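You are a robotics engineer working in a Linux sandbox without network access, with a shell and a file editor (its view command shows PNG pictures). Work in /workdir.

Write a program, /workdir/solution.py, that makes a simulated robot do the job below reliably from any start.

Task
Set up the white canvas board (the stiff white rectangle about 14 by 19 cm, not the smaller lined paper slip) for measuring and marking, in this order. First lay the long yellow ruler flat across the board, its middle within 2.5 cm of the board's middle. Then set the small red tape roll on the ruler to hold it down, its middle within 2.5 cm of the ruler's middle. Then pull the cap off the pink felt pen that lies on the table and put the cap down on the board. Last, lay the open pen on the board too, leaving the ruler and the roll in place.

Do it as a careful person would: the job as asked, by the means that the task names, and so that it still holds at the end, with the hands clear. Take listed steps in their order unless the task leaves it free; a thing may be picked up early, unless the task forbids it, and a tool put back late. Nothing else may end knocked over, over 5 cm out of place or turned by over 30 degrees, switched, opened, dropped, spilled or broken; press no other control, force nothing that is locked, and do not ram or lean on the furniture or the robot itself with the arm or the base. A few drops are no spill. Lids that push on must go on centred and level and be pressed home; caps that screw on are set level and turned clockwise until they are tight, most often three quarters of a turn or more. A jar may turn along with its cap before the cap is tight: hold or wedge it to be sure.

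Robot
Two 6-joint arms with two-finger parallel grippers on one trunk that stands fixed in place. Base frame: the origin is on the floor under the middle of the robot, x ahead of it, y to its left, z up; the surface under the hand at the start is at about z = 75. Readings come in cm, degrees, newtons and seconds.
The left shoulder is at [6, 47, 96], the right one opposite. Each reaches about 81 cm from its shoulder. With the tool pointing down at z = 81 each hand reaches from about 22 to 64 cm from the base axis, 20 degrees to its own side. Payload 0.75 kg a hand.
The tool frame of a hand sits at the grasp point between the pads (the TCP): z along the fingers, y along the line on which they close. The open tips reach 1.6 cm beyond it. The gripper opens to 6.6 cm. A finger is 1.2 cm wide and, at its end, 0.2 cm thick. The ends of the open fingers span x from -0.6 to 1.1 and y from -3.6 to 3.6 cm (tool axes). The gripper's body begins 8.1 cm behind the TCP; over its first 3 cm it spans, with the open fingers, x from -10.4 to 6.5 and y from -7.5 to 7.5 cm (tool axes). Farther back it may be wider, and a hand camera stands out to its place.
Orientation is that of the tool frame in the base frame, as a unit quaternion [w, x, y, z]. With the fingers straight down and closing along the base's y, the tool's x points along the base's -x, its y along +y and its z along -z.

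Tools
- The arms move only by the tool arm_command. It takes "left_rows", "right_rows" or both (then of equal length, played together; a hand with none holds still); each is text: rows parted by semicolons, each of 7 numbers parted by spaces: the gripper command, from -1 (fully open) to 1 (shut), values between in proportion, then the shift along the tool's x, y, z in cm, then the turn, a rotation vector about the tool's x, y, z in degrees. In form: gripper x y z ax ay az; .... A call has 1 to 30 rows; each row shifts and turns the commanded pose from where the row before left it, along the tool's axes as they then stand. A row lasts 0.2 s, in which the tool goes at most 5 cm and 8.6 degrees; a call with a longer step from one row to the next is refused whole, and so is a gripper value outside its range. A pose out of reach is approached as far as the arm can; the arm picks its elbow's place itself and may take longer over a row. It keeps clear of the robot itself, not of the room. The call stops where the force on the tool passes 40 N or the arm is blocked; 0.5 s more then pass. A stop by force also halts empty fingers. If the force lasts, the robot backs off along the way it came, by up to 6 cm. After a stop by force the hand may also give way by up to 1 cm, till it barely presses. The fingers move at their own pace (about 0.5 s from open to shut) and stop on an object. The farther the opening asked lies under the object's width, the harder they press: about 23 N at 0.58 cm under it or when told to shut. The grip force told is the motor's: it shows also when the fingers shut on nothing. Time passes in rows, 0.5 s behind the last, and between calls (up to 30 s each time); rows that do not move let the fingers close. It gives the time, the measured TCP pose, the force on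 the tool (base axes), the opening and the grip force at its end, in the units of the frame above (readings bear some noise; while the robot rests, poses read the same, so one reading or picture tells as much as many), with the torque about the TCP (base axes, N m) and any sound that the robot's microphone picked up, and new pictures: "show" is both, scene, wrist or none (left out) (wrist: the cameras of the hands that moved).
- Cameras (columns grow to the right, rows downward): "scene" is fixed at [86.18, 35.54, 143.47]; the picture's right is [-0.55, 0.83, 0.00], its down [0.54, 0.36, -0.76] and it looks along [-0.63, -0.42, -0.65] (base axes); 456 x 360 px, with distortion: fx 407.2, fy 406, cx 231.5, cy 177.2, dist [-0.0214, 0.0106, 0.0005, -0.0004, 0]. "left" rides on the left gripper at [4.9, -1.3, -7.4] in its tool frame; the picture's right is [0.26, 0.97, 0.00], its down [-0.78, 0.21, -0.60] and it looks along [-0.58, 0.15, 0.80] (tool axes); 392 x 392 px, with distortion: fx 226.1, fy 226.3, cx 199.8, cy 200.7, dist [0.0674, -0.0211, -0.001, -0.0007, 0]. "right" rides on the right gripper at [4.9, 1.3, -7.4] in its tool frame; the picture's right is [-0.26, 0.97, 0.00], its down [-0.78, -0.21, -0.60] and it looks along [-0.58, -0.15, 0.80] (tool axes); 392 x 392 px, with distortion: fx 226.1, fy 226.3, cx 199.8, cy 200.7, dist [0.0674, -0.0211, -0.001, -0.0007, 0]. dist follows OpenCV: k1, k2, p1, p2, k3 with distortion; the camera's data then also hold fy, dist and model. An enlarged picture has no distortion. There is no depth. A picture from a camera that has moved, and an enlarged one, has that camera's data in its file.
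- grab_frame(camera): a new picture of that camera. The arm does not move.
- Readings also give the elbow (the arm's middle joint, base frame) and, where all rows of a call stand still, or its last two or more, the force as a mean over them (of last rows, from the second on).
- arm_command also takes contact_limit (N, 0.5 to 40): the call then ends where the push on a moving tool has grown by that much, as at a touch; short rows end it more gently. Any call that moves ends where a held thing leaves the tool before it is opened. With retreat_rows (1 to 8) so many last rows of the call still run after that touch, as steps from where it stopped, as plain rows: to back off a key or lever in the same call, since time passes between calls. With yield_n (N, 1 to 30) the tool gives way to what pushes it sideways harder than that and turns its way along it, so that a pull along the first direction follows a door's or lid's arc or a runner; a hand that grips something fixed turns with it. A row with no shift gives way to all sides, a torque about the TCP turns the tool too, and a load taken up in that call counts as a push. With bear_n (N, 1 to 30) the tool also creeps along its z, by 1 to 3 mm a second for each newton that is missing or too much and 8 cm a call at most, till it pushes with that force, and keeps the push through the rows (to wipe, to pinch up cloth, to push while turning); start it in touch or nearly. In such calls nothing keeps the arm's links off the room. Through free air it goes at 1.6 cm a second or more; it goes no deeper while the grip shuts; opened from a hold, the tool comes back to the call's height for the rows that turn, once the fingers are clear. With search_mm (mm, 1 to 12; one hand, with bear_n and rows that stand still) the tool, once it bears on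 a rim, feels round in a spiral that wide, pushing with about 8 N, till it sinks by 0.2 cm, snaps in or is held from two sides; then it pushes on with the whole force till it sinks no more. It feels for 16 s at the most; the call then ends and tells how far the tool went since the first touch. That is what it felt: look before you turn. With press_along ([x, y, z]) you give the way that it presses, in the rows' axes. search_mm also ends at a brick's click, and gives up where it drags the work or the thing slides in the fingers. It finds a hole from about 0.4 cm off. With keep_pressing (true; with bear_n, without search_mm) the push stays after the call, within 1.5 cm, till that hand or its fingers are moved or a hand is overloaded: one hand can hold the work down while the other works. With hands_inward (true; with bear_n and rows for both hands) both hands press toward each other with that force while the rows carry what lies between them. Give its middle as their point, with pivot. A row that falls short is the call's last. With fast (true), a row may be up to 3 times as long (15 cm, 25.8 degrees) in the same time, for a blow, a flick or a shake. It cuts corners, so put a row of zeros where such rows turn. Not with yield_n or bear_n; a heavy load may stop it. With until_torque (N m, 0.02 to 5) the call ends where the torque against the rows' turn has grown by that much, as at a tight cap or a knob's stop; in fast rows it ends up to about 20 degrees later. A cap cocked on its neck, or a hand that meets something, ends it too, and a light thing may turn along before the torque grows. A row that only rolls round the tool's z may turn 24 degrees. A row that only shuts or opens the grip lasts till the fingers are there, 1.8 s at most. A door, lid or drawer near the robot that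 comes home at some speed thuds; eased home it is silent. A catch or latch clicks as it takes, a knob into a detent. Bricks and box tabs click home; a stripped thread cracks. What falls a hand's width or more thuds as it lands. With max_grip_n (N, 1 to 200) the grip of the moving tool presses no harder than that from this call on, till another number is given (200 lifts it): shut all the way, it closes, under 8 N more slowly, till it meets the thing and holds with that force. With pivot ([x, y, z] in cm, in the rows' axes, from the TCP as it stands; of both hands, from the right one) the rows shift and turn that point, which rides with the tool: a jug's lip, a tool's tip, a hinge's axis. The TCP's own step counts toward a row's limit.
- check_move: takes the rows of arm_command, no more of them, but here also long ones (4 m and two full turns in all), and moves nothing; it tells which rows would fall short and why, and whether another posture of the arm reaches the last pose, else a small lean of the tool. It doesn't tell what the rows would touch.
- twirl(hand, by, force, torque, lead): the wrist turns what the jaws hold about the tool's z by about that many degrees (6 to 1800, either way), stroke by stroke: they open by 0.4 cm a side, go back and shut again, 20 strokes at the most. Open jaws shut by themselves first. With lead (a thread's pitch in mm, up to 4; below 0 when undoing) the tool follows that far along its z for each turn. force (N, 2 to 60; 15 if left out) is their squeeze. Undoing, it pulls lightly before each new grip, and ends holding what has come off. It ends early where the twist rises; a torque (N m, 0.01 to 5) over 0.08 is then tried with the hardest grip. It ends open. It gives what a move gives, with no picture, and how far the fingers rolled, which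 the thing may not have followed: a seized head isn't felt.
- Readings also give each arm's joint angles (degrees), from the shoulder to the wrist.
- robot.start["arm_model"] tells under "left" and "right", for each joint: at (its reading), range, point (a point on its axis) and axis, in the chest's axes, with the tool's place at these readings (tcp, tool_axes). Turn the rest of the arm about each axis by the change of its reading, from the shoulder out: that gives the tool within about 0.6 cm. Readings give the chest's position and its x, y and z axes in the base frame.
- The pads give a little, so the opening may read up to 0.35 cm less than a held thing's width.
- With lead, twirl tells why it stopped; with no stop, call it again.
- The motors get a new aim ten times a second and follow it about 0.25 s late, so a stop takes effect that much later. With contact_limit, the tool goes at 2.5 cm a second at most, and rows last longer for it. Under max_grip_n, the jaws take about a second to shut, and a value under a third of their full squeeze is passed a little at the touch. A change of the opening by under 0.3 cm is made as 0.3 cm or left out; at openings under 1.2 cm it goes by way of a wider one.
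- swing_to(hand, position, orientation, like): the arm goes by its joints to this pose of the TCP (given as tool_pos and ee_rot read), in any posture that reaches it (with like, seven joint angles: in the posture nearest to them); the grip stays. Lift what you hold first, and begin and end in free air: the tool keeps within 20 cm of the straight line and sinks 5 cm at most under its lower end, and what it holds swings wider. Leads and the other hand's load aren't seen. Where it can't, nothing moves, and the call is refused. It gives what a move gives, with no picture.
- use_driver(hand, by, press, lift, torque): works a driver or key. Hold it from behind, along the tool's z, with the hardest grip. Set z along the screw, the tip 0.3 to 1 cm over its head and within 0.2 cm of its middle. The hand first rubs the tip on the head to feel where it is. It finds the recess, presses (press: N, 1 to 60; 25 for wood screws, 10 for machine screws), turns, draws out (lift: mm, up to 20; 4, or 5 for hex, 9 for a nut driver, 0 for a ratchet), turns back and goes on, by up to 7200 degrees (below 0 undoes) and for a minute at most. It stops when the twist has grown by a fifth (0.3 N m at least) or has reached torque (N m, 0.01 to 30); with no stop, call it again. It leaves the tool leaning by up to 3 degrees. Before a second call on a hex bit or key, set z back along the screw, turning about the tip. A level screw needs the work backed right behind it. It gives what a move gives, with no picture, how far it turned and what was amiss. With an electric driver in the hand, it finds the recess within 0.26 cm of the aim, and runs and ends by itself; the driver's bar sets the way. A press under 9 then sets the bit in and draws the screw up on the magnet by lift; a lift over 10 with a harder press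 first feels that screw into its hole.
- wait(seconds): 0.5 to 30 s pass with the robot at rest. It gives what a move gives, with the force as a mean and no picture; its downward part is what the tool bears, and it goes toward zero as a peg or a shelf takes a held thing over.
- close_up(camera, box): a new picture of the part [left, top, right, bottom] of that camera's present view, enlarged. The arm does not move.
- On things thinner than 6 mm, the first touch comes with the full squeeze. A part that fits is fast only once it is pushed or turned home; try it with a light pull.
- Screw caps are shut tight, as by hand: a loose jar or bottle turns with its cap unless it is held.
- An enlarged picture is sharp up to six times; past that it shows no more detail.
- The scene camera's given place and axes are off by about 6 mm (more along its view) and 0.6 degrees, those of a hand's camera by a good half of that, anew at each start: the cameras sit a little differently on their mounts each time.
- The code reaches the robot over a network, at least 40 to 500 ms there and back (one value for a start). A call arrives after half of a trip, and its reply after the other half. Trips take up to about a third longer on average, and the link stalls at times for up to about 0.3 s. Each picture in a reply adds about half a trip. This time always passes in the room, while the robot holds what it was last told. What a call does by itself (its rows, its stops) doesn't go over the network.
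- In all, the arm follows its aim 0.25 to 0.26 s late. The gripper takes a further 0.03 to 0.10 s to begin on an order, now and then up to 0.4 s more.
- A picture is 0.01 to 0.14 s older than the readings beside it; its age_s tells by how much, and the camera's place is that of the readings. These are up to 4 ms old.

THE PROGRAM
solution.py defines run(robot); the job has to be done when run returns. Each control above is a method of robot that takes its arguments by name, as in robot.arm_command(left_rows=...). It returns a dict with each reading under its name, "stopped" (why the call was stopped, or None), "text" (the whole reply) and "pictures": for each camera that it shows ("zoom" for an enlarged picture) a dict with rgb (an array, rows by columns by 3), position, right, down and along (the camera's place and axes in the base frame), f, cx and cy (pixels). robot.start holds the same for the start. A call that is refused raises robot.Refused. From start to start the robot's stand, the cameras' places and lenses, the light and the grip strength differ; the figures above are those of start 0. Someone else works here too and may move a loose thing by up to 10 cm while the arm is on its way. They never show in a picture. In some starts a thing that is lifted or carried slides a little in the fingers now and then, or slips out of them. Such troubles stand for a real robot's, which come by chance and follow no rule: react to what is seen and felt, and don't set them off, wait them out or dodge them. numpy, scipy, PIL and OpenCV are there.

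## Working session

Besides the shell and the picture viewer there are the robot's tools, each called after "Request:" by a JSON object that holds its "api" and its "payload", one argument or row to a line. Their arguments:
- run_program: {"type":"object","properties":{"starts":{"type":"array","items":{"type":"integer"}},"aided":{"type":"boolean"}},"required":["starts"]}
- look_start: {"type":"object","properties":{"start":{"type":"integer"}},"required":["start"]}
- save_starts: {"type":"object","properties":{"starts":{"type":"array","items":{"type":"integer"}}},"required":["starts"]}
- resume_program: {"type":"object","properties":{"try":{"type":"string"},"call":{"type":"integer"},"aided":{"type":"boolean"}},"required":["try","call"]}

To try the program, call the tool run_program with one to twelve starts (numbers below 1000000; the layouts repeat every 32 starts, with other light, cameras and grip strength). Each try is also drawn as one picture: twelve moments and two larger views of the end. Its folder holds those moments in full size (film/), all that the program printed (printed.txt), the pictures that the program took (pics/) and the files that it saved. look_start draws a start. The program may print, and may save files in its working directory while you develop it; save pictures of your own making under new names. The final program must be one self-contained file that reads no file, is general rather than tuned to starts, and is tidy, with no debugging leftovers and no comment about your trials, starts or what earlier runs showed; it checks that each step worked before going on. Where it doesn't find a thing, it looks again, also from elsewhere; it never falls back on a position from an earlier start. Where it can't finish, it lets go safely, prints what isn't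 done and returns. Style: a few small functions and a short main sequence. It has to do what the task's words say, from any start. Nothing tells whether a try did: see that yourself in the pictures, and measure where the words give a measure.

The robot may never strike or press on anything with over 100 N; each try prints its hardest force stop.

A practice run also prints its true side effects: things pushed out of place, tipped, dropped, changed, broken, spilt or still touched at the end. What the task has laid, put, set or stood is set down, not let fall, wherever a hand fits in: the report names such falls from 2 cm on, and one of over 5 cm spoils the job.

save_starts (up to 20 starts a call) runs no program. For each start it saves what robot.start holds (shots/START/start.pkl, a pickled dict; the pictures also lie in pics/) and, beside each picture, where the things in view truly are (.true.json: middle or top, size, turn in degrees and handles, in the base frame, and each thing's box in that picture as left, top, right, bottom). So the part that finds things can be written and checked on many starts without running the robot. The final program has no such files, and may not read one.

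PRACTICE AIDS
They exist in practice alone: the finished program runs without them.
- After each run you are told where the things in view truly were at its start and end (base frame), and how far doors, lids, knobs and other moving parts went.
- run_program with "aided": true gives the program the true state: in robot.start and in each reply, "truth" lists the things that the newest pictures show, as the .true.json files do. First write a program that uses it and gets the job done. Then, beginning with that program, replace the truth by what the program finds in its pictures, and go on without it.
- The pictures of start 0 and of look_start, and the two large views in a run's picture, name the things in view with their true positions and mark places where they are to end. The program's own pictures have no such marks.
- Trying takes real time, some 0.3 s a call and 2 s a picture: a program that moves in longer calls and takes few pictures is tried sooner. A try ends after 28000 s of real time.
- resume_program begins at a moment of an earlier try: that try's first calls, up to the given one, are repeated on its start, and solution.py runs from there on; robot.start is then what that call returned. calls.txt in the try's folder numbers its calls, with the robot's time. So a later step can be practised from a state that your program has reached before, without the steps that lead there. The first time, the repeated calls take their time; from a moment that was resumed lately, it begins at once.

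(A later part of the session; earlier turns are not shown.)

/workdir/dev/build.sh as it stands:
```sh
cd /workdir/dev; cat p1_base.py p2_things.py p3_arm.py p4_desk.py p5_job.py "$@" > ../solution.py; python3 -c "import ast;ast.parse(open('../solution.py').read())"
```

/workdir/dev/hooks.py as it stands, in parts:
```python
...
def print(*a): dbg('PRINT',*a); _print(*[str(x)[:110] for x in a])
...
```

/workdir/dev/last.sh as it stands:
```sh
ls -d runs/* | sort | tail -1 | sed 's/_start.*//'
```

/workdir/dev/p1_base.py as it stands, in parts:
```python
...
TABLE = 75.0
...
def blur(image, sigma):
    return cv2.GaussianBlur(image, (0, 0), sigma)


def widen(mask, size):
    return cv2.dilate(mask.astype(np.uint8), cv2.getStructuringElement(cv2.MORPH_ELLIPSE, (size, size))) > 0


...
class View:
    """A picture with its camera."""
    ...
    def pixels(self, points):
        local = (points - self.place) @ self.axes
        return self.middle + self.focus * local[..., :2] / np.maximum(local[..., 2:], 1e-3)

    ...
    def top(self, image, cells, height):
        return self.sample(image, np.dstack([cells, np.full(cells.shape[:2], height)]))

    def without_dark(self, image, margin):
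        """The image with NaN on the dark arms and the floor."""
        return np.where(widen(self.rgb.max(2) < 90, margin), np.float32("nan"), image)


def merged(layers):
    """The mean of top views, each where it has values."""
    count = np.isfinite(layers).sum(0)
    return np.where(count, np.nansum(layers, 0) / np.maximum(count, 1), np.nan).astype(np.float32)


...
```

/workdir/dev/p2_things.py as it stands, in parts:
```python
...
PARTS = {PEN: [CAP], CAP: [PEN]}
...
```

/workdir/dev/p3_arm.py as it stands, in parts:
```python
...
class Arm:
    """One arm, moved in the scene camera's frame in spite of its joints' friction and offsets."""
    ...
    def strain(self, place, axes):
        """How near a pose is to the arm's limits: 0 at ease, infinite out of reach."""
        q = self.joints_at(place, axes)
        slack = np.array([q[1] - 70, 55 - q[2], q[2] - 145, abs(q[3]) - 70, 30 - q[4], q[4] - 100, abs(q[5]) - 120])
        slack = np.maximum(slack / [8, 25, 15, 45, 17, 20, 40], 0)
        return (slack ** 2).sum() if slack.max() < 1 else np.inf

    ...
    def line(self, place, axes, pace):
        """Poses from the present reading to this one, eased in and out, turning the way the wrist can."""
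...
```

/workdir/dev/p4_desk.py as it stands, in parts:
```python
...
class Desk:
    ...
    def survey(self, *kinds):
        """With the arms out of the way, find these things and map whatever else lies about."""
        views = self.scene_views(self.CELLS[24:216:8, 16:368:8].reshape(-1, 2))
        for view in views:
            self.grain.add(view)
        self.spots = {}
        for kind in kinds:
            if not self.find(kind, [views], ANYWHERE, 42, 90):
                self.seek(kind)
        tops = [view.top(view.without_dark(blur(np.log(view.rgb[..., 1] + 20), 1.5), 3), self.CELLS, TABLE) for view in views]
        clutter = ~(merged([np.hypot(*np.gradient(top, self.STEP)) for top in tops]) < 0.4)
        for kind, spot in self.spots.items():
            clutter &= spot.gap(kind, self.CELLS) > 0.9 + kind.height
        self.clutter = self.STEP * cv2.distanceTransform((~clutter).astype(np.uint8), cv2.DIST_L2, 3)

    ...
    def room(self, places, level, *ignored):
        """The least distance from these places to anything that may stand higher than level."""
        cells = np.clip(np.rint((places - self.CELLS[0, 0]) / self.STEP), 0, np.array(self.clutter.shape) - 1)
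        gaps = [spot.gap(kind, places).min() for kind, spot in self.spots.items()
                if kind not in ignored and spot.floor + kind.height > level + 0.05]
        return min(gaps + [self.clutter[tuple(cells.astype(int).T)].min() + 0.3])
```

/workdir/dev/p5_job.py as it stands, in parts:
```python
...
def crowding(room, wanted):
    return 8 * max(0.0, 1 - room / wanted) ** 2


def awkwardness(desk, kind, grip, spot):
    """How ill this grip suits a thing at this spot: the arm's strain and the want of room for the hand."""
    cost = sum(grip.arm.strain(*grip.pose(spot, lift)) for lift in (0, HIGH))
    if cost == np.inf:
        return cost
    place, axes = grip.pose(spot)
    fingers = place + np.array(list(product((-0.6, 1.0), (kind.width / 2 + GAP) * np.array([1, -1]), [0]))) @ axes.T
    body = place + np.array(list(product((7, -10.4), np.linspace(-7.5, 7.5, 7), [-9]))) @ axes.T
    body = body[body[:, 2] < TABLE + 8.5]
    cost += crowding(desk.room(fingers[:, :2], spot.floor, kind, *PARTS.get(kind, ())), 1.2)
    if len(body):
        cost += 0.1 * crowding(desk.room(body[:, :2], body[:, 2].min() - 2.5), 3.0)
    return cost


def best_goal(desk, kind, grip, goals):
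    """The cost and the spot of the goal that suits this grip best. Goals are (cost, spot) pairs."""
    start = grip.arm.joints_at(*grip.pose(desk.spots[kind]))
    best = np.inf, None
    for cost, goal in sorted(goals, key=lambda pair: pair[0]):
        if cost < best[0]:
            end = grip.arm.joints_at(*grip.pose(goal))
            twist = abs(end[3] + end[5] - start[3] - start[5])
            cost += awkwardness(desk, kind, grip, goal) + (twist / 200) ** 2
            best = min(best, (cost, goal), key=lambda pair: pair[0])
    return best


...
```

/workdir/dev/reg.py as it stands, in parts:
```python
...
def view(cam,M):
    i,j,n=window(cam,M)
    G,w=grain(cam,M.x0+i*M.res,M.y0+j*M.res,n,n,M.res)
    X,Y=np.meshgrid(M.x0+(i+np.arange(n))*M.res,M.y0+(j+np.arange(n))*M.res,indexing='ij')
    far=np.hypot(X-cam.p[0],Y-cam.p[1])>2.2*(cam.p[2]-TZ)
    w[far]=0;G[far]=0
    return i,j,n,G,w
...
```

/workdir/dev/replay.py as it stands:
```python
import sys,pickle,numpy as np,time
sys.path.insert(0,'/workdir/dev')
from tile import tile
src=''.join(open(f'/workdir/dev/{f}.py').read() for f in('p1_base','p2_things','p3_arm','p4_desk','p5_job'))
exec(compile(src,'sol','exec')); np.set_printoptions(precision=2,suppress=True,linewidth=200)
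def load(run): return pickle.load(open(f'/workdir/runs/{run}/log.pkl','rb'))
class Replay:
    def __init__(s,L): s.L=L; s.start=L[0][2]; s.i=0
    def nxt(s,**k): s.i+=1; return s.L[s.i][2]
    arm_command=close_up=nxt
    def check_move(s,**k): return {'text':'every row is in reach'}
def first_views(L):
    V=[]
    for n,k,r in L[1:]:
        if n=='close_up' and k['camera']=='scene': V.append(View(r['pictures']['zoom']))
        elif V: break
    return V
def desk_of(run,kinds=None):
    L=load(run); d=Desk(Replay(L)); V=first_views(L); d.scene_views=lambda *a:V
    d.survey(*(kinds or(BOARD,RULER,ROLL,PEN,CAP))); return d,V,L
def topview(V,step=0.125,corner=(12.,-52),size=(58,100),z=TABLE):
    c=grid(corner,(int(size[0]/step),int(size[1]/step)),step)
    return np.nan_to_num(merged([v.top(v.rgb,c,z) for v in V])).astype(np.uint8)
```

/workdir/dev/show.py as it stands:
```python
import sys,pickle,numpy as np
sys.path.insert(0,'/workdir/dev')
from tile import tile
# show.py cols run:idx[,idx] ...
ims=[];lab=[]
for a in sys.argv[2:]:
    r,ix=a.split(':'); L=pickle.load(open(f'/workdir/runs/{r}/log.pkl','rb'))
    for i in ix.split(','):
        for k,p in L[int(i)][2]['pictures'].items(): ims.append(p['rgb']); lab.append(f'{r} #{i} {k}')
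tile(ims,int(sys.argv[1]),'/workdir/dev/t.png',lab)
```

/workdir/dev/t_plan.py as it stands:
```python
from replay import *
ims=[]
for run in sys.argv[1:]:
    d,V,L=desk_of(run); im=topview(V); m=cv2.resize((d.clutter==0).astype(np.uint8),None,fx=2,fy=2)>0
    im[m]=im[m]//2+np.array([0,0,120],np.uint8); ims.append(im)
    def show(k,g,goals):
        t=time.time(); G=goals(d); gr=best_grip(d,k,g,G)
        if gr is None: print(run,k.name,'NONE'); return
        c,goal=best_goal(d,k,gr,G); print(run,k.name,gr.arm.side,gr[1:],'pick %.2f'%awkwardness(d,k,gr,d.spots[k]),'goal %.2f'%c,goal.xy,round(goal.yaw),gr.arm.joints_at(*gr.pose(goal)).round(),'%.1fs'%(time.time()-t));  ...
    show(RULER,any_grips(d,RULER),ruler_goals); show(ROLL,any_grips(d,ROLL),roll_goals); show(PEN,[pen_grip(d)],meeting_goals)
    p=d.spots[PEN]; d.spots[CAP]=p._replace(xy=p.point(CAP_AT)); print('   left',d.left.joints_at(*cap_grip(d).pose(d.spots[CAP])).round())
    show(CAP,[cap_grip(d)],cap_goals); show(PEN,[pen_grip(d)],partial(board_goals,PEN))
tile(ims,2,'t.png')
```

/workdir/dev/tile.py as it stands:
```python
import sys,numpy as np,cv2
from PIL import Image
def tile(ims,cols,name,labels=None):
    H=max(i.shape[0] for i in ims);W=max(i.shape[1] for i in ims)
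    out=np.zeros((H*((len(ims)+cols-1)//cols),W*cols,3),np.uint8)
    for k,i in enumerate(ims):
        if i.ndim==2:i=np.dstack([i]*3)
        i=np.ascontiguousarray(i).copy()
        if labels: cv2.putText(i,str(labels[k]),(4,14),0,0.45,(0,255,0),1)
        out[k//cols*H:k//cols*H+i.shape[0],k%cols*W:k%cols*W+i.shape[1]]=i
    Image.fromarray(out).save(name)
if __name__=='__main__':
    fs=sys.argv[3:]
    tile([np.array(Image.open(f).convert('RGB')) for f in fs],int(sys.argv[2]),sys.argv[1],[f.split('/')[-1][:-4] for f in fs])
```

View /workdir/dev/t.png

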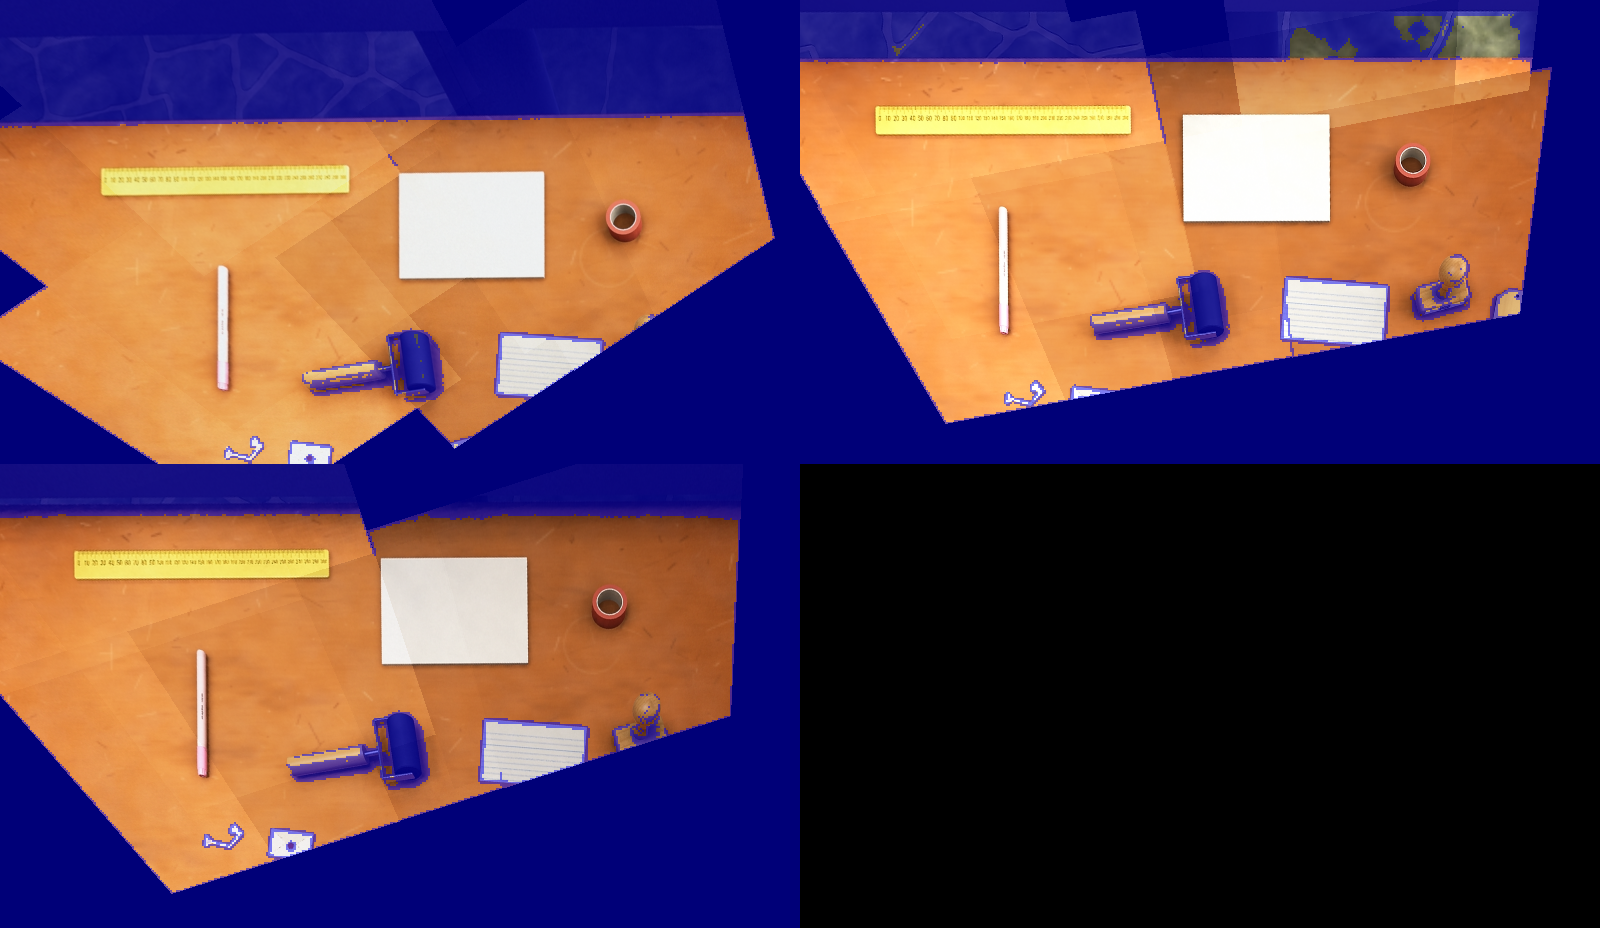

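```bash
cd /workdir/dev; python3 - <<'E'
s=open('p4_desk.py').read()
a=s.index("        tops = [view"); b=s.index("        for kind, spot in self.spots.items():\n            clutter")
s=s[:a]+'''        tops = [view.top(view.without_dark(blur(np.log(view.rgb[..., 1] + 20), 1.5), 3), self.CELLS, TABLE) for view in views]
        slope = merged([np.hypot(*np.gradient(top, self.STEP)) for top in tops])
        clutter = (slope > 0.4) | widen(~widen(np.isfinite(slope), 7), 7)
'''+s[b:]
open('p4_desk.py','w').write(s)
s=open('p5_job.py').read()
a=s.index("    body = place +"); b=s.index("def best_goal")
s=s[:a]+'''    cost += crowding(desk.room(fingers[:, :2], spot.floor, kind, *PARTS.get(kind, ())), 1.2)
    body = place + np.array(list(product((7, -10.4), np.linspace(-7.5, 7.5, 7), (-9, -12, -15)))) @ axes.T
    for height, weight in ((5.5, 0.5), (9.0, 0.15)):
        low = body[body[:, 2] < TABLE + height]
        if len(low):
            cost += weight * crowding(desk.room(low[:, :2], low[:, 2].min() - 2.0), 3.0)
    return cost


'''+s[b:]
open('p5_job.py','w').write(s)
s=open('p3_arm.py').read()
s=s.replace("return (slack ** 2).sum() if","return (slack ** 2).sum() + (q[5] / 400) ** 2 if")
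open('p3_arm.py','w').write(s)
E
python3 t_plan.py 006_start0 006_start1 006_start2; sh build.sh hooks.py; python3 -c "
import pickle;print(pickle.load(open('/workdir/runs/007_start0/log.pkl','rb'))[0][2]['arm_model']['left']['range'])"
```

```text
006_start0 ruler right (np.float64(3.0), 180, 20) pick 1.10 goal 0.40 [40.29  6.43] -89 [ 51.  66.  49.  16.  50. -48.] 0.4s
006_start0 roll left (0.0, 320, 0) pick 0.00 goal 0.04 [40.29  6.43] -30 [-50.  60.  57.  -0.  62.  20.] 0.1s
006_start0 pen right (-4.0, 0, 35) pick 0.40 goal 4.31 [ 36. -18.] 90 [  23.   39.  115.   73.   34. -132.] 0.2s
   left [-58.  71.  44. -26.  41.  48.]
006_start0 cap left (0.2, 180, 32) pick 1.54 goal 1.53 [36.14 10.98] 91 [-39.  43. 101. -61.  28. 104.] 0.1s
006_start0 pen right (-4.0, 0, 35) pick 1.68 goal 0.80 [44.88  7.08] 91 [ 44.  67.  52.  39.  42. -72.] 0.0s
006_start1 ruler right (np.float64(4.5), 180, 0) pick 0.09 goal 0.22 [33.12  4.42] -90 [ 60.  63.  53.   0.  64. -30.] 0.2s
006_start1 roll left (0.0, 320, 0) pick 0.00 goal 0.01 [33.12  4.42] -30 [-58.  55.  67.  -0.  58.  12.] 0.1s
006_start1 pen right (-4.0, 0, 35) pick 0.86 goal 4.85 [ 44. -12.] 90 [  26.   49.   91.   57.   38. -110.] 0.2s
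   left [-47.  71.  43. -30.  45.  60.]
006_start1 cap left (0.2, 180, 32) pick 0.88 goal 1.42 [28.53  1.  ] 90 [-57.  46.  94. -56.  20.  83.] 0.1s
006_start1 pen right (-4.0, 0, 35) pick 0.13 goal 0.74 [37.72  5.03] 90 [ 48.  56.  76.  49.  30. -81.] 0.0s
006_start2 ruler right (np.float64(3.0), 180, 0) pick 0.11 goal 0.19 [30.53  4.22] -90 [ 63.  62.  54.   0.  64. -27.] 0.2s
006_start2 roll left (0.0, 320, 0) pick 0.00 goal 0.01 [30.53  4.22] -30 [-60.  53.  71.  -0.  56.  10.] 0.1s
006_start2 pen right (-4.0, 0, 35) pick 1.03 goal 3.27 [ 40. -12.] 90 [  29.   45.  100.   64.   34. -116.] 0.1s
   left [-51.  65.  55. -33.  38.  61.]
006_start2 cap left (0.2, 180, 32) pick 0.27 goal 2.24 [25.97 -1.22] 75 [-58.  49.  88. -51.  29.  89.] 0.1s
006_start2 pen right (-4.0, 0, 35) pick 0.14 goal 0.76 [35.12  4.85] 90 [ 51.  53.  81.  53.  28. -84.] 0.0s
[[-175.0, 175.0], [-104.0, 70.0], [0.0, 0.0], [2.0, 178.0], [-175.0, 175.0], [-105.0, 126.0], [-175.0, 175.0]]
```

Request:
{"api": "run_program", "payload": {
  "starts": [0],
  "aided": true
}}

```text
start 0: the program ran to its end; ended at 229 s after 125 calls; force stops 0; side effects: none; picture: runs/008_start0/film.png
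truly, at the start (base frame, cm): ruler middle [34.0, -25.0, 75.1], turned 90.0 degrees; canvas board middle [40.0, 6.0, 75.2], turned 90.0 degrees; paper tape roll middle [40.0, 25.0, 75.7], turned 90.0 degrees; felt pen middle [52.3, -25.0, 75.5], turned 90.0 degrees; roller drum middle [57.5, 0.0, 76.6], turned to 0.6 degrees (shut 0.0, open 360.0); lined note slip middle [57.5, 15.5, 75.0], its own corners [[60.7, 8.8, 75.0], [61.8, 21.5, 75.0], [54.3, 22.2, 75.0], [53.2, 9.5, 75.0]], 100% lying open; felt pen cap middle [58.5, -25.0, 75.5], turned 90.0 degrees; rubber stamp middle [56.0, 28.5, 78.9], turned 105.0 degrees; rubber roller middle [58.4, -6.6, 76.2], turned 98.0 degrees; gel pen cap middle [64.2, -44.7, 88.2], turned 172.0 degrees; ballpoint pen cap middle [65.6, -43.7, 87.6], turned 127.0 degrees; paper burnisher middle [66.5, 10.0, 75.3], turned 102.0 degrees; lamp cut-out middle [67.6, -22.6, 75.0], its own corners [[68.6, -25.3, 75.0], [68.9, -22.1, 75.0], [65.8, -21.4, 75.0], [67.1, -25.0, 75.0]], 100% lying open; permanent marker cap middle [67.0, -47.4, 87.7], turned 90.0 degrees; gel pen middle [64.8, -45.2, 82.4], turned 172.0 degrees; envelope cut-out middle [68.5, -14.6, 75.0], its own corners [[69.8, -17.3, 75.0], [70.5, -12.2, 75.1], [67.2, -11.7, 75.1], [66.5, -16.9, 75.0]], 100% lying open
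truly, at the end (base frame, cm): ruler middle [40.6, 5.2, 75.5], turned 90.0 degrees; canvas board middle [40.0, 6.0, 75.2], turned 90.0 degrees; paper tape roll middle [41.5, 5.7, 76.4], turned 90.0 degrees; felt pen middle [31.2, -19.4, 75.5], turned 165.0 degrees; felt pen cap middle [63.1, -48.4, 89.4], turned -91.0 degrees; felt pen cap middle [64.2, -50.1, 88.6], turned -41.0 degrees; gel pen cap middle [64.2, -44.7, 88.2], turned 172.0 degrees; ballpoint pen cap middle [65.6, -43.7, 87.6], turned 127.0 degrees; permanent marker cap middle [67.0, -47.4, 87.7], turned 90.0 degrees; whiteboard marker cap middle [67.0, -49.1, 87.1], turned 28.0 degrees
truly, parts that move: roller drum turns from 0 (shut) to 360 (open) degrees: 0.6 at the start, 0.6 to 0.6 on the way, 0.6 at the end; ink pad lid turns from 0 (shut) to 180 (open) degrees: 180 at the start, 180 to 180 on the way, 180 at the end
the ruler has been moved
the ruler is not where it was
```

```bash
cd /workdir; cut -c1-190 $(sh dev/last.sh)_start0/out.txt | head -170
```

```text
#1 l move [ 33.   46.1 114. ] err [-0.12  0.18 -0.13] [-1.   0.2 -0.2] F [ -4.  -1. -11.] w 6.6 
#2 r move [ 33.  -46.1 114. ] err [ 0.01 -0.23 -0.05] [ 0.8  0.1 -0.2] F [ -0.   0. -10.] w 6.6 
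#8   see board [40.29  7.02] yaw -89.3 floor 75.0 edge 1.00 sight 1.00
#8   see ruler [ 34.68 -23.72] yaw -89.2 floor 75.0 edge 1.00 sight 1.00
#8   see roll [40.11 26.06] yaw 0.0 floor 75.0 edge 1.00 sight 0.81
#8   see pen [ 53.17 -23.78] yaw -0.1 floor 75.0 edge 1.00 sight 1.00
#8   see cap [ 59.15 -23.56] yaw -4.0 floor 75.0 edge 1.00 sight 1.00
TAKE ruler right (np.float64(3.0), 180, 20)
#10 r move [ 34.7 -26.7  87.2] err [-0.25  0.27 -0.09] [-0.3  0.1  0.4] F [-8. -5.  1.] w 6.6 
#11 r move [ 34.7 -26.7  82.7] err [-0.07  0.13  0.06] [0.2 0.3 0.6] F [2. 1. 7.] w 6.6 
#12 r LOOK True like 0.48 chg [ 0.6   0.9  -0.21] [-1.5  2.7  3.3] fing [ 0.95  0.   -0.59]
#13   see ruler [ 34.69 -23.74] yaw -89.3 floor 75.0 edge 1.00 sight 1.58
#14 r move [ 34.7 -26.7  78.2] err [-0.08  0.14 -0.01] [-0.1 -0.1  0.2] F [5. 2. 5.] w 6.6 
#15 r LOOK True like 0.36 chg [ 0.2   0.43 -0.02] [0.9 1.3 0.3] fing [ 0.95  0.   -0.59]
#16   see ruler [ 41.08 -24.68] yaw -91.8 floor 75.0 edge 0.98 sight 1.47
PRINT the ruler has been moved
#17 r move [ 34.8 -26.2  87. ] err [ 0.05 -0.13 -0.05] [-0.4 -0.2 -0.1] F [ -0.   0. -11.] w 6.6 
#18 r move [ 33.  -46.1 114. ] err [-0.02 -0.44 -0.2 ] [ 0.4 -0.1 -0.4] F [ -9.   1. -12.] w 6.6 
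#24   see board [40.29  7.02] yaw -89.3 floor 75.0 edge 1.00 sight 1.00
#24   see ruler [ 41.18 -24.46] yaw 87.8 floor 75.0 edge 1.00 sight 1.00
#24   see roll [40.11 26.04] yaw 0.0 floor 75.0 edge 1.00 sight 0.81
#24   see pen [ 53.17 -23.78] yaw -0.1 floor 75.0 edge 1.00 sight 1.00
#24   see cap [ 59.1  -23.69] yaw 1.1 floor 75.0 edge 1.00 sight 1.00
TAKE ruler right (np.float64(-1.5), 0, 30)
#27 r move [ 41.1 -26.   87.3] err [-0.2   0.33 -0.02] [-0.2  0.1  0.5] F [-11.  -3.   1.] w 6.6 
#28 r move [ 41.1 -26.   82.8] err [-0.18  0.09  0.09] [0.1 0.2 0.3] F [4. 0. 6.] w 6.6 
#29 r LOOK True like 0.49 chg [-0.09 -0.04  0.16] [-0.3 -0.8 -0.2] fing [ 0.95  0.   -0.59]
#30   see ruler [ 41.19 -24.54] yaw 88.0 floor 75.0 edge 1.00 sight 1.58
#31 r move [ 41.1 -26.   78.3] err [-0.17  0.25 -0.14] [0.1 0.2 0. ] F [-5. -1.  6.] w 6.6 
#32 r LOOK True like 0.43 chg [-0.04  0.02  0.06] [-0.3 -0.1  0. ] fing [ 0.95  0.   -0.59]
#33   see ruler [ 41.15 -24.76] yaw 88.2 floor 75.0 edge 0.97 sight 1.47
#34 r open 5.6 w 5.61 grip 0.1 F [-8. -0.  4.] at [ 40.97 -25.87  78.19] ruler[40.5, -25.8, 75.1]y87t0
#35 r move [ 41.1 -26.3  76.1] err [-0.14  0.17 -0.02] [0.1 0.7 0.1] F [-11.  -3.   7.] w 5.61 
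#36 r move [ 41.1 -26.3  75.3] err [0.16 0.12 0.12] [ 0.2 -0.2 -0.3] F [-2.  1.  6.] w 5.57 
#39 r LOWERED [0.22 0.13 0.15] Fz [5.6, 9.0, 14.9, 1.5]
#40 r open 0.0 w 3.3 grip 22.8 F [ 0. -2.  0.] at [ 41.34 -26.05  75.46] ruler[40.6, -25.8, 75.2]y88t0
#41 r move [ 41.3 -26.   78.8] err [-0.05 -0.06 -0.  ] [-0.2 -0.1  0.2] F [ 8.  3. -8.] w 3.3 ruler[40.6, -25.9, 78.4]y88t0
#42 r move [40.3  4.9 78.8] err [ 0.18 -0.24 -0.4 ] [-0.7 -0.5  0.1] F [-13. -16.   2.] w 3.3 ruler[40.6, 4.9, 78.4]y90t2
#43 r LOOK False like 0.13 chg [0. 0. 0.] [0. 0. 0.] fing [ 0.95  0.   -0.59]
#44   see board [40.15  7.01] yaw -89.5 floor 75.0 edge 0.76 sight 1.10
#45 r move [40.3  4.9 76.4] err [-0.02 -0.05 -0.39] [-0.5  0.2  0.3] F [-12. -14.   5.] w 3.3 ruler[40.4, 5.1, 76.1]y90t1
#46 r move [40.3  4.9 75.6] err [0.03 0.06 0.02] [ 0.1 -0.1 -0.1] F [4. 6. 4.] w 3.3 ruler[40.4, 5.2, 75.7]y90t1
#47 r LOWERED [ 0.11  0.01 -0.  ] Fz [4.9, 4.0, -1.6]
#48 r open 4.9 w 4.86 grip 0.0 F [ 2.  3. -2.] at [40.54  4.92 75.68] ruler[40.6, 5.2, 75.5]y90t0
#49 r move [40.5  4.9 77.2] err [ 0.1   0.01 -0.26] [ 0.2 -0.  -0.3] F [12. 15. -8.] w 4.86 
#50 r move [40.6  4.9 82.9] err [ 0.09  0.03 -0.22] [ 0.1 -0.1 -0.1] F [ 2.  2. -7.] w 4.86 
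#51 r move [40.7  4.9 87. ] err [ 0.04  0.07 -0.4 ] [ 0.1  0.  -0.2] F [ -2.  -2. -10.] w 4.86 
#53 r move [ 33.  -46.1 114. ] err [-0.13  0.12 -0.03] [ 1.3 -0.5  0.7] F [ -9.   2. -12.] w 4.86 
#54 r open 6.6 w 6.58 grip 0.0 F [-8. -0. -8.] at [ 32.86 -45.97 114.01] 
#60   see board [40.29  7.05] yaw -89.4 floor 75.0 edge 0.88 sight 1.00
#60   see ruler [41.    6.22] yaw -89.4 floor 75.4 edge 0.85 sight 1.00
#60   see roll [40.12 26.06] yaw 0.0 floor 75.0 edge 1.00 sight 0.86
#60   see pen [ 53.17 -23.78] yaw -0.1 floor 75.0 edge 1.00 sight 1.00
#60   see cap [ 59.1  -23.69] yaw 1.7 floor 75.0 edge 1.00 sight 1.00
TAKE roll left (0.0, 300, 10)
#62 l move [40.1 26.1 87.1] err [-0.26 -0.33 -0.03] [ 0.1  0.1 -0.3] F [-12.   7.   1.] w 6.6 
#63 l move [40.1 26.1 82.6] err [-0.06 -0.43  0.05] [-0.   0.2 -0.3] F [ 3. -2.  6.] w 6.6 
#64 l LOOK True like 0.77 chg [-0.14  1.4   0.01] [ 1.9  0.1 -6.1] fing [-0.16 -0.12  0.12]
#65   see roll [40.12 26.02] yaw 0.0 floor 75.0 edge 1.00 sight 1.36
#66 l move [40.1 26.  78.1] err [-0.11  0.01 -0.11] [-0.  -0.2 -0.5] F [ 2. -0.  6.] w 6.6 
#67 l LOOK True like 0.70 chg [-0.06  0.   -0.11] [ 0.2 -0.5 -0.1] fing [-0.16 -0.12  0.12]
#68   see roll [40.07 26.02] yaw 0.0 floor 75.0 edge 0.99 sight 1.28
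#69 l open 6.3 w 6.29 grip 0.1 F [ 2. -0.  7.] at [39.92 26.   77.83] paper tape roll[40.0, 25.0, 75.7]y90t0
#70 l move [40.1 26.  76.2] err [ 0.01 -0.05  0.04] [-0.1 -0.   0.1] F [-11.   4.   6.] w 6.29 
#71 l move [40.1 26.  75.4] err [-0.13 -0.07 -0.11] [-0.   0.4 -0. ] F [-12.   5.   6.] w 6.29 
#72 l LOWERED [-0.16 -0.04 -0.1 ] Fz [6.6, 5.8, 5.7, -1.4]
#73 l open 0.0 w 4.0 grip 23.5 F [-1.  1.  0.] at [39.86 25.77 75.39] paper tape roll[39.9, 24.9, 75.8]y89t0
#74 l move [39.9 25.8 78.8] err [-0.1  -0.03 -0.26] [ 0.1  0.3 -0.3] F [ -2.   2. -10.] w 4.0 paper tape roll[39.7, 24.9, 78.9]y89t0
#75 l move [41.   6.2 78.6] err [ 0.23  0.21 -0.01] [ 0.4 -0.4  0.1] F [-14.  17.   2.] w 4.0 ruler[40.6, 5.2, 75.5]y90t0 paper tape roll[41.3, 5.6, 79.1]y89t1
#76 l LOOK True like 0.66 chg [ 0.49 -0.13 -0.06] [ 0.  -0.  -0.1] fing [-0.16 -0.12  0.12]
#77   see ruler [40.9   6.02] yaw -90.0 floor 75.4 edge 0.57 sight 1.13
PRINT the ruler is not where it was
#78 l move [41.7  6.3 76.7] err [0.06 0.02 0.03] [0.1 0.  0.4] F [ 1. -2.  5.] w 4.0 ruler[40.6, 5.2, 75.5]y90t0 paper tape roll[41.4, 5.6, 77.3]y90t1
#79 l move [41.7  6.3 75.9] err [ 0.04  0.09 -0.  ] [0.2 0.1 0.4] F [-8.  9.  7.] w 4.0 ruler[40.6, 5.2, 75.5]y90t0 paper tape roll[41.4, 5.7, 76.5]y90t1
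#80 l LOWERED [0.11 0.13 0.11] Fz [5.1, 6.8, -0.4]
#81 l open 5.6 w 5.65 grip 0.2 F [-6.  8. -0.] at [41.87  6.37 76.01] ruler[40.6, 5.2, 75.5]y90t0 paper tape roll[41.5, 5.7, 76.4]y90t0
#82 l move [41.9  6.4 77.5] err [-0.03  0.03 -0.28] [0.3 0.2 0.1] F [ 2. -2. -8.] w 5.65 
#83 l move [41.8  6.4 83.2] err [ 0.03  0.09 -0.46] [ 0.3 -0.1  0.2] F [ 0.  1. -9.] w 5.65 
#84 l move [41.9  6.5 87. ] err [-0.02  0.07 -0.17] [0.4 0.3 0. ] F [-2.  2. -9.] w 5.65 
#86 l move [ 33.   46.1 114. ] err [-0.45  0.15  0.05] [-1.1 -0.4 -0.2] F [ -1.  -2. -10.] w 5.65 
#87 l open 6.6 w 6.6 grip 0.0 F [-0. -1. -8.] at [ 32.57  46.3  114.11] 
#93   see board [40.29  7.04] yaw -89.4 floor 75.0 edge 0.88 sight 1.00
#93   see ruler [41.01  6.22] yaw -89.4 floor 75.4 edge 0.85 sight 0.97
#93   see roll [41.81  6.62] yaw 0.0 floor 75.7 edge 1.00 sight 0.89
#93   see pen [ 53.17 -23.78] yaw -0.1 floor 75.0 edge 1.00 sight 1.00
#93   see cap [ 59.1  -23.69] yaw 1.5 floor 75.0 edge 0.99 sight 1.00
   check_move: right hand would fall short: row 3, 4 (row 3: joint 4, 6 at its end (1 is at the shoulder); short by 8.0 cm and 55.0 degrees; another posture of the arm reaches the last pose)
TAKE pen right (np.float64(0.0), 0, 0)
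#96 r move [ 53.2 -23.8  87. ] err [-0.09  0.31  0.06] [ 0.2 -0.2  0.2] F [-19. -10.  -3.] w 6.58 
#97 r move [ 53.2 -23.8  82.5] err [0.02 0.13 0.04] [0.1 0.  0. ] F [3. 2. 6.] w 6.58 
#98 r LOOK True like 0.70 chg [ 0.68 -0.48 -0.11] [-0.5 -0.8 -0.7] fing [ 0.95  0.   -0.59]
#99   see pen [ 53.29 -23.64] yaw 0.2 floor 75.0 edge 1.00 sight 1.76
#100 r move [ 53.3 -23.6  78. ] err [ 0.02  0.1  -0.05] [-0.3  0.2 -0.5] F [1. 0. 5.] w 6.58 
#101 r LOOK True like 0.66 chg [ 0.01 -0.06  0.06] [0.2 0.  0.2] fing [ 0.95  0.   -0.59]
#102   see pen [ 53.28 -23.68] yaw 0.3 floor 75.0 edge 1.00 sight 1.58
#103 r open 3.2 w 3.17 grip 0.2 F [-1. -2.  4.] at [ 53.34 -23.56  77.89] felt pen[52.3, -25.0, 75.5]y90t90 felt pen cap[58.5, -25.0, 75.5]y90t90
#104 r move [ 53.3 -23.7  75.9] err [0.03 0.19 0.08] [0.  0.2 0.5] F [5. 1. 6.] w 3.17 
#105 r move [ 53.3 -23.7  75.1] err [-0.15 -0.03 -0.12] [-0.  -0.2  0.1] F [-6. -3.  6.] w 3.17 
#106 r LOWERED [-0.13 -0.01 -0.1 ] Fz [3.6, 5.5, 6.0, 3.0]
#107 r open 0.0 w 0.81 grip 23.6 F [-1.  1.  0.] at [ 53.15 -23.55  74.99] felt pen[52.3, -24.8, 75.5]y90t90 felt pen cap[58.5, -24.8, 75.5]y90t90
#108 r move [ 53.2 -23.5  78.8] err [ 0.04  0.01 -0.25] [ 0.3 -0.   0.1] F [ 7.  4. -8.] w 0.81 felt pen[52.3, -24.8, 79.0]y90t90 felt pen cap[58.5, -24.8, 79.1]y90t90
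#109 r move [ 32.  -18.   78.5] err [ 0.16 -0.13  0.2 ] [-0.3 -0.5 -0.2] F [10. 10. -5.] w 0.81 felt pen[31.5, -19.7, 79.0]y165t90 felt pen cap[33.1, -13.7, 79.1]y165t90
#110 r LOOK True like 0.64 chg [ 0.05 -0.08 -0.07] [-0.3 -0.1 -0.3] fing [ 0.95  0.   -0.59]
#111 r move [ 32.  -18.   75.8] err [-0.02 -0.05  0.12] [-0.1 -0.3  0.3] F [2. 3. 5.] w 0.81 felt pen[31.2, -19.5, 76.4]y165t89 felt pen cap[32.8, -13.5, 76.5]y165t89
#112 r move [ 32. -18.  75.] err [ 0.06 -0.09  0.02] [-0.  0. -0.] F [-9. -8.  6.] w 0.81 felt pen[31.3, -19.6, 75.6]y165t89 felt pen cap[32.9, -13.6, 75.6]y165t89
#113 r LOWERED [ 0.07 -0.05  0.04] Fz [5.3, 5.6, -0.3]
#114 r open 2.4 w 2.42 grip 0.1 F [ 2.  4. -0.] at [ 32.17 -18.05  75.08] felt pen[31.2, -19.4, 75.5]y165t90 felt pen cap[32.8, -13.4, 75.5]y165t90
#115 r move [ 32.2 -18.   76.6] err [ 0.05 -0.03  0.01] [-0.1 -0.2  0.1] F [-2. -2. -9.] w 2.42 
#116 r move [ 32.2 -18.1  82.6] err [ 0.05 -0.07  0.01] [ 0.1 -0.2 -0.1] F [-1.  1. -9.] w 2.42 
#117 r move [ 32.3 -18.1  87. ] err [ 0.01 -0.11  0.02] [-0.1 -0.1 -0. ] F [ -1.  -2. -10.] w 2.42 
#118 r move [ 33.  -46.1 114. ] err [-0.11 -0.07 -0.13] [1.2 0.  0.3] F [-5.  0. -8.] w 2.42 
#119 r open 6.6 w 6.58 grip 0.1 F [-5.  2. -7.] at [ 32.91 -46.13 113.89] 
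cpu 36
```

```bash
cd /workdir; python3 dev/show.py 3 008_start0:15,43,44,76,77,110
```

```text
(no output)
```

View /workdir/dev/t.png

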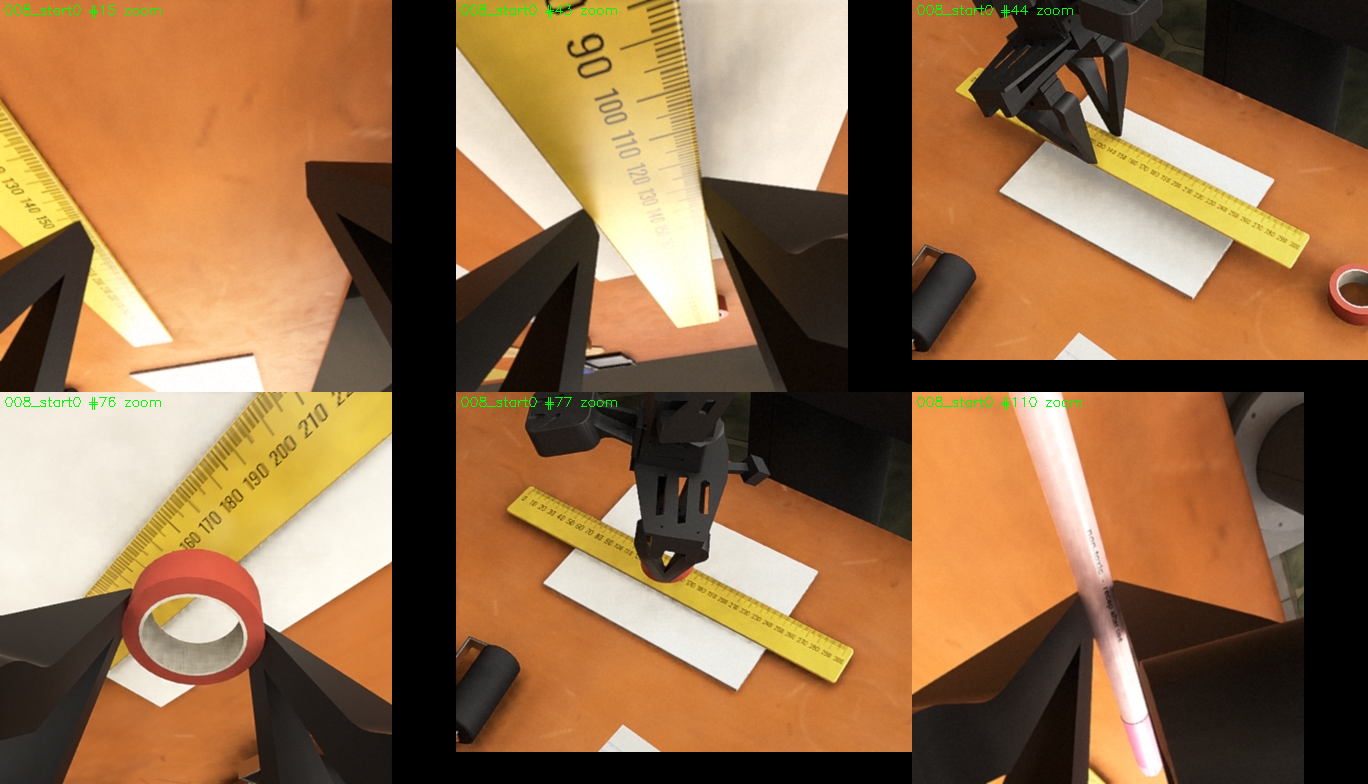

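```bash
cd /workdir/dev; cat > t_body.py <<'E'
from replay import *
L=load('008_start0'); ims=[]
def handpose(i,side):
    rb=Replay(L); a=Arm(rb,side,None); pl,ax,ok=L[i][2]['view']; axes=ax@a.mount[1].T; return pl-axes@a.mount[0],axes
for iw,isc,side in((43,44,'right'),(76,77,'left'),(64,65,'left'),(101,102,'right'),(32,33,'right'),(67,68,'left')):
    p,R=handpose(iw,side); v=View(L[isc][2]['pictures']['zoom']); im=np.clip(255*(v.rgb/255)**0.55,0,255).astype(np.uint8); im=cv2.copyMakeBorder(im,100,0,0,0,0); im=cv2.resize(im,None,fx=1.2,fy=1.2)
    for (lo,hi,c) in(((-3,-7.5,-12.7),(3,7.5,-9.7),(0,255,0)),((3,-3,-12),(6.5,3,-9),(255,0,0)),((-10.4,-3,-12.7),(-3,3,-9.7),(0,200,255))):
        P=np.array(list(product(*zip(lo,hi))),float); uv=(v.pixels(p+P@R.T)+[0,100])*1.2
        for a,b in product(range(8),repeat=2):
            if a<b and (P[a]!=P[b]).sum()==1: cv2.line(im,tuple(uv[a].astype(int)),tuple(uv[b].astype(int)),c,1)
    ims.append(im)
tile(ims,3,'t.png')
E
python3 t_body.py
```

```text
(no output)
```

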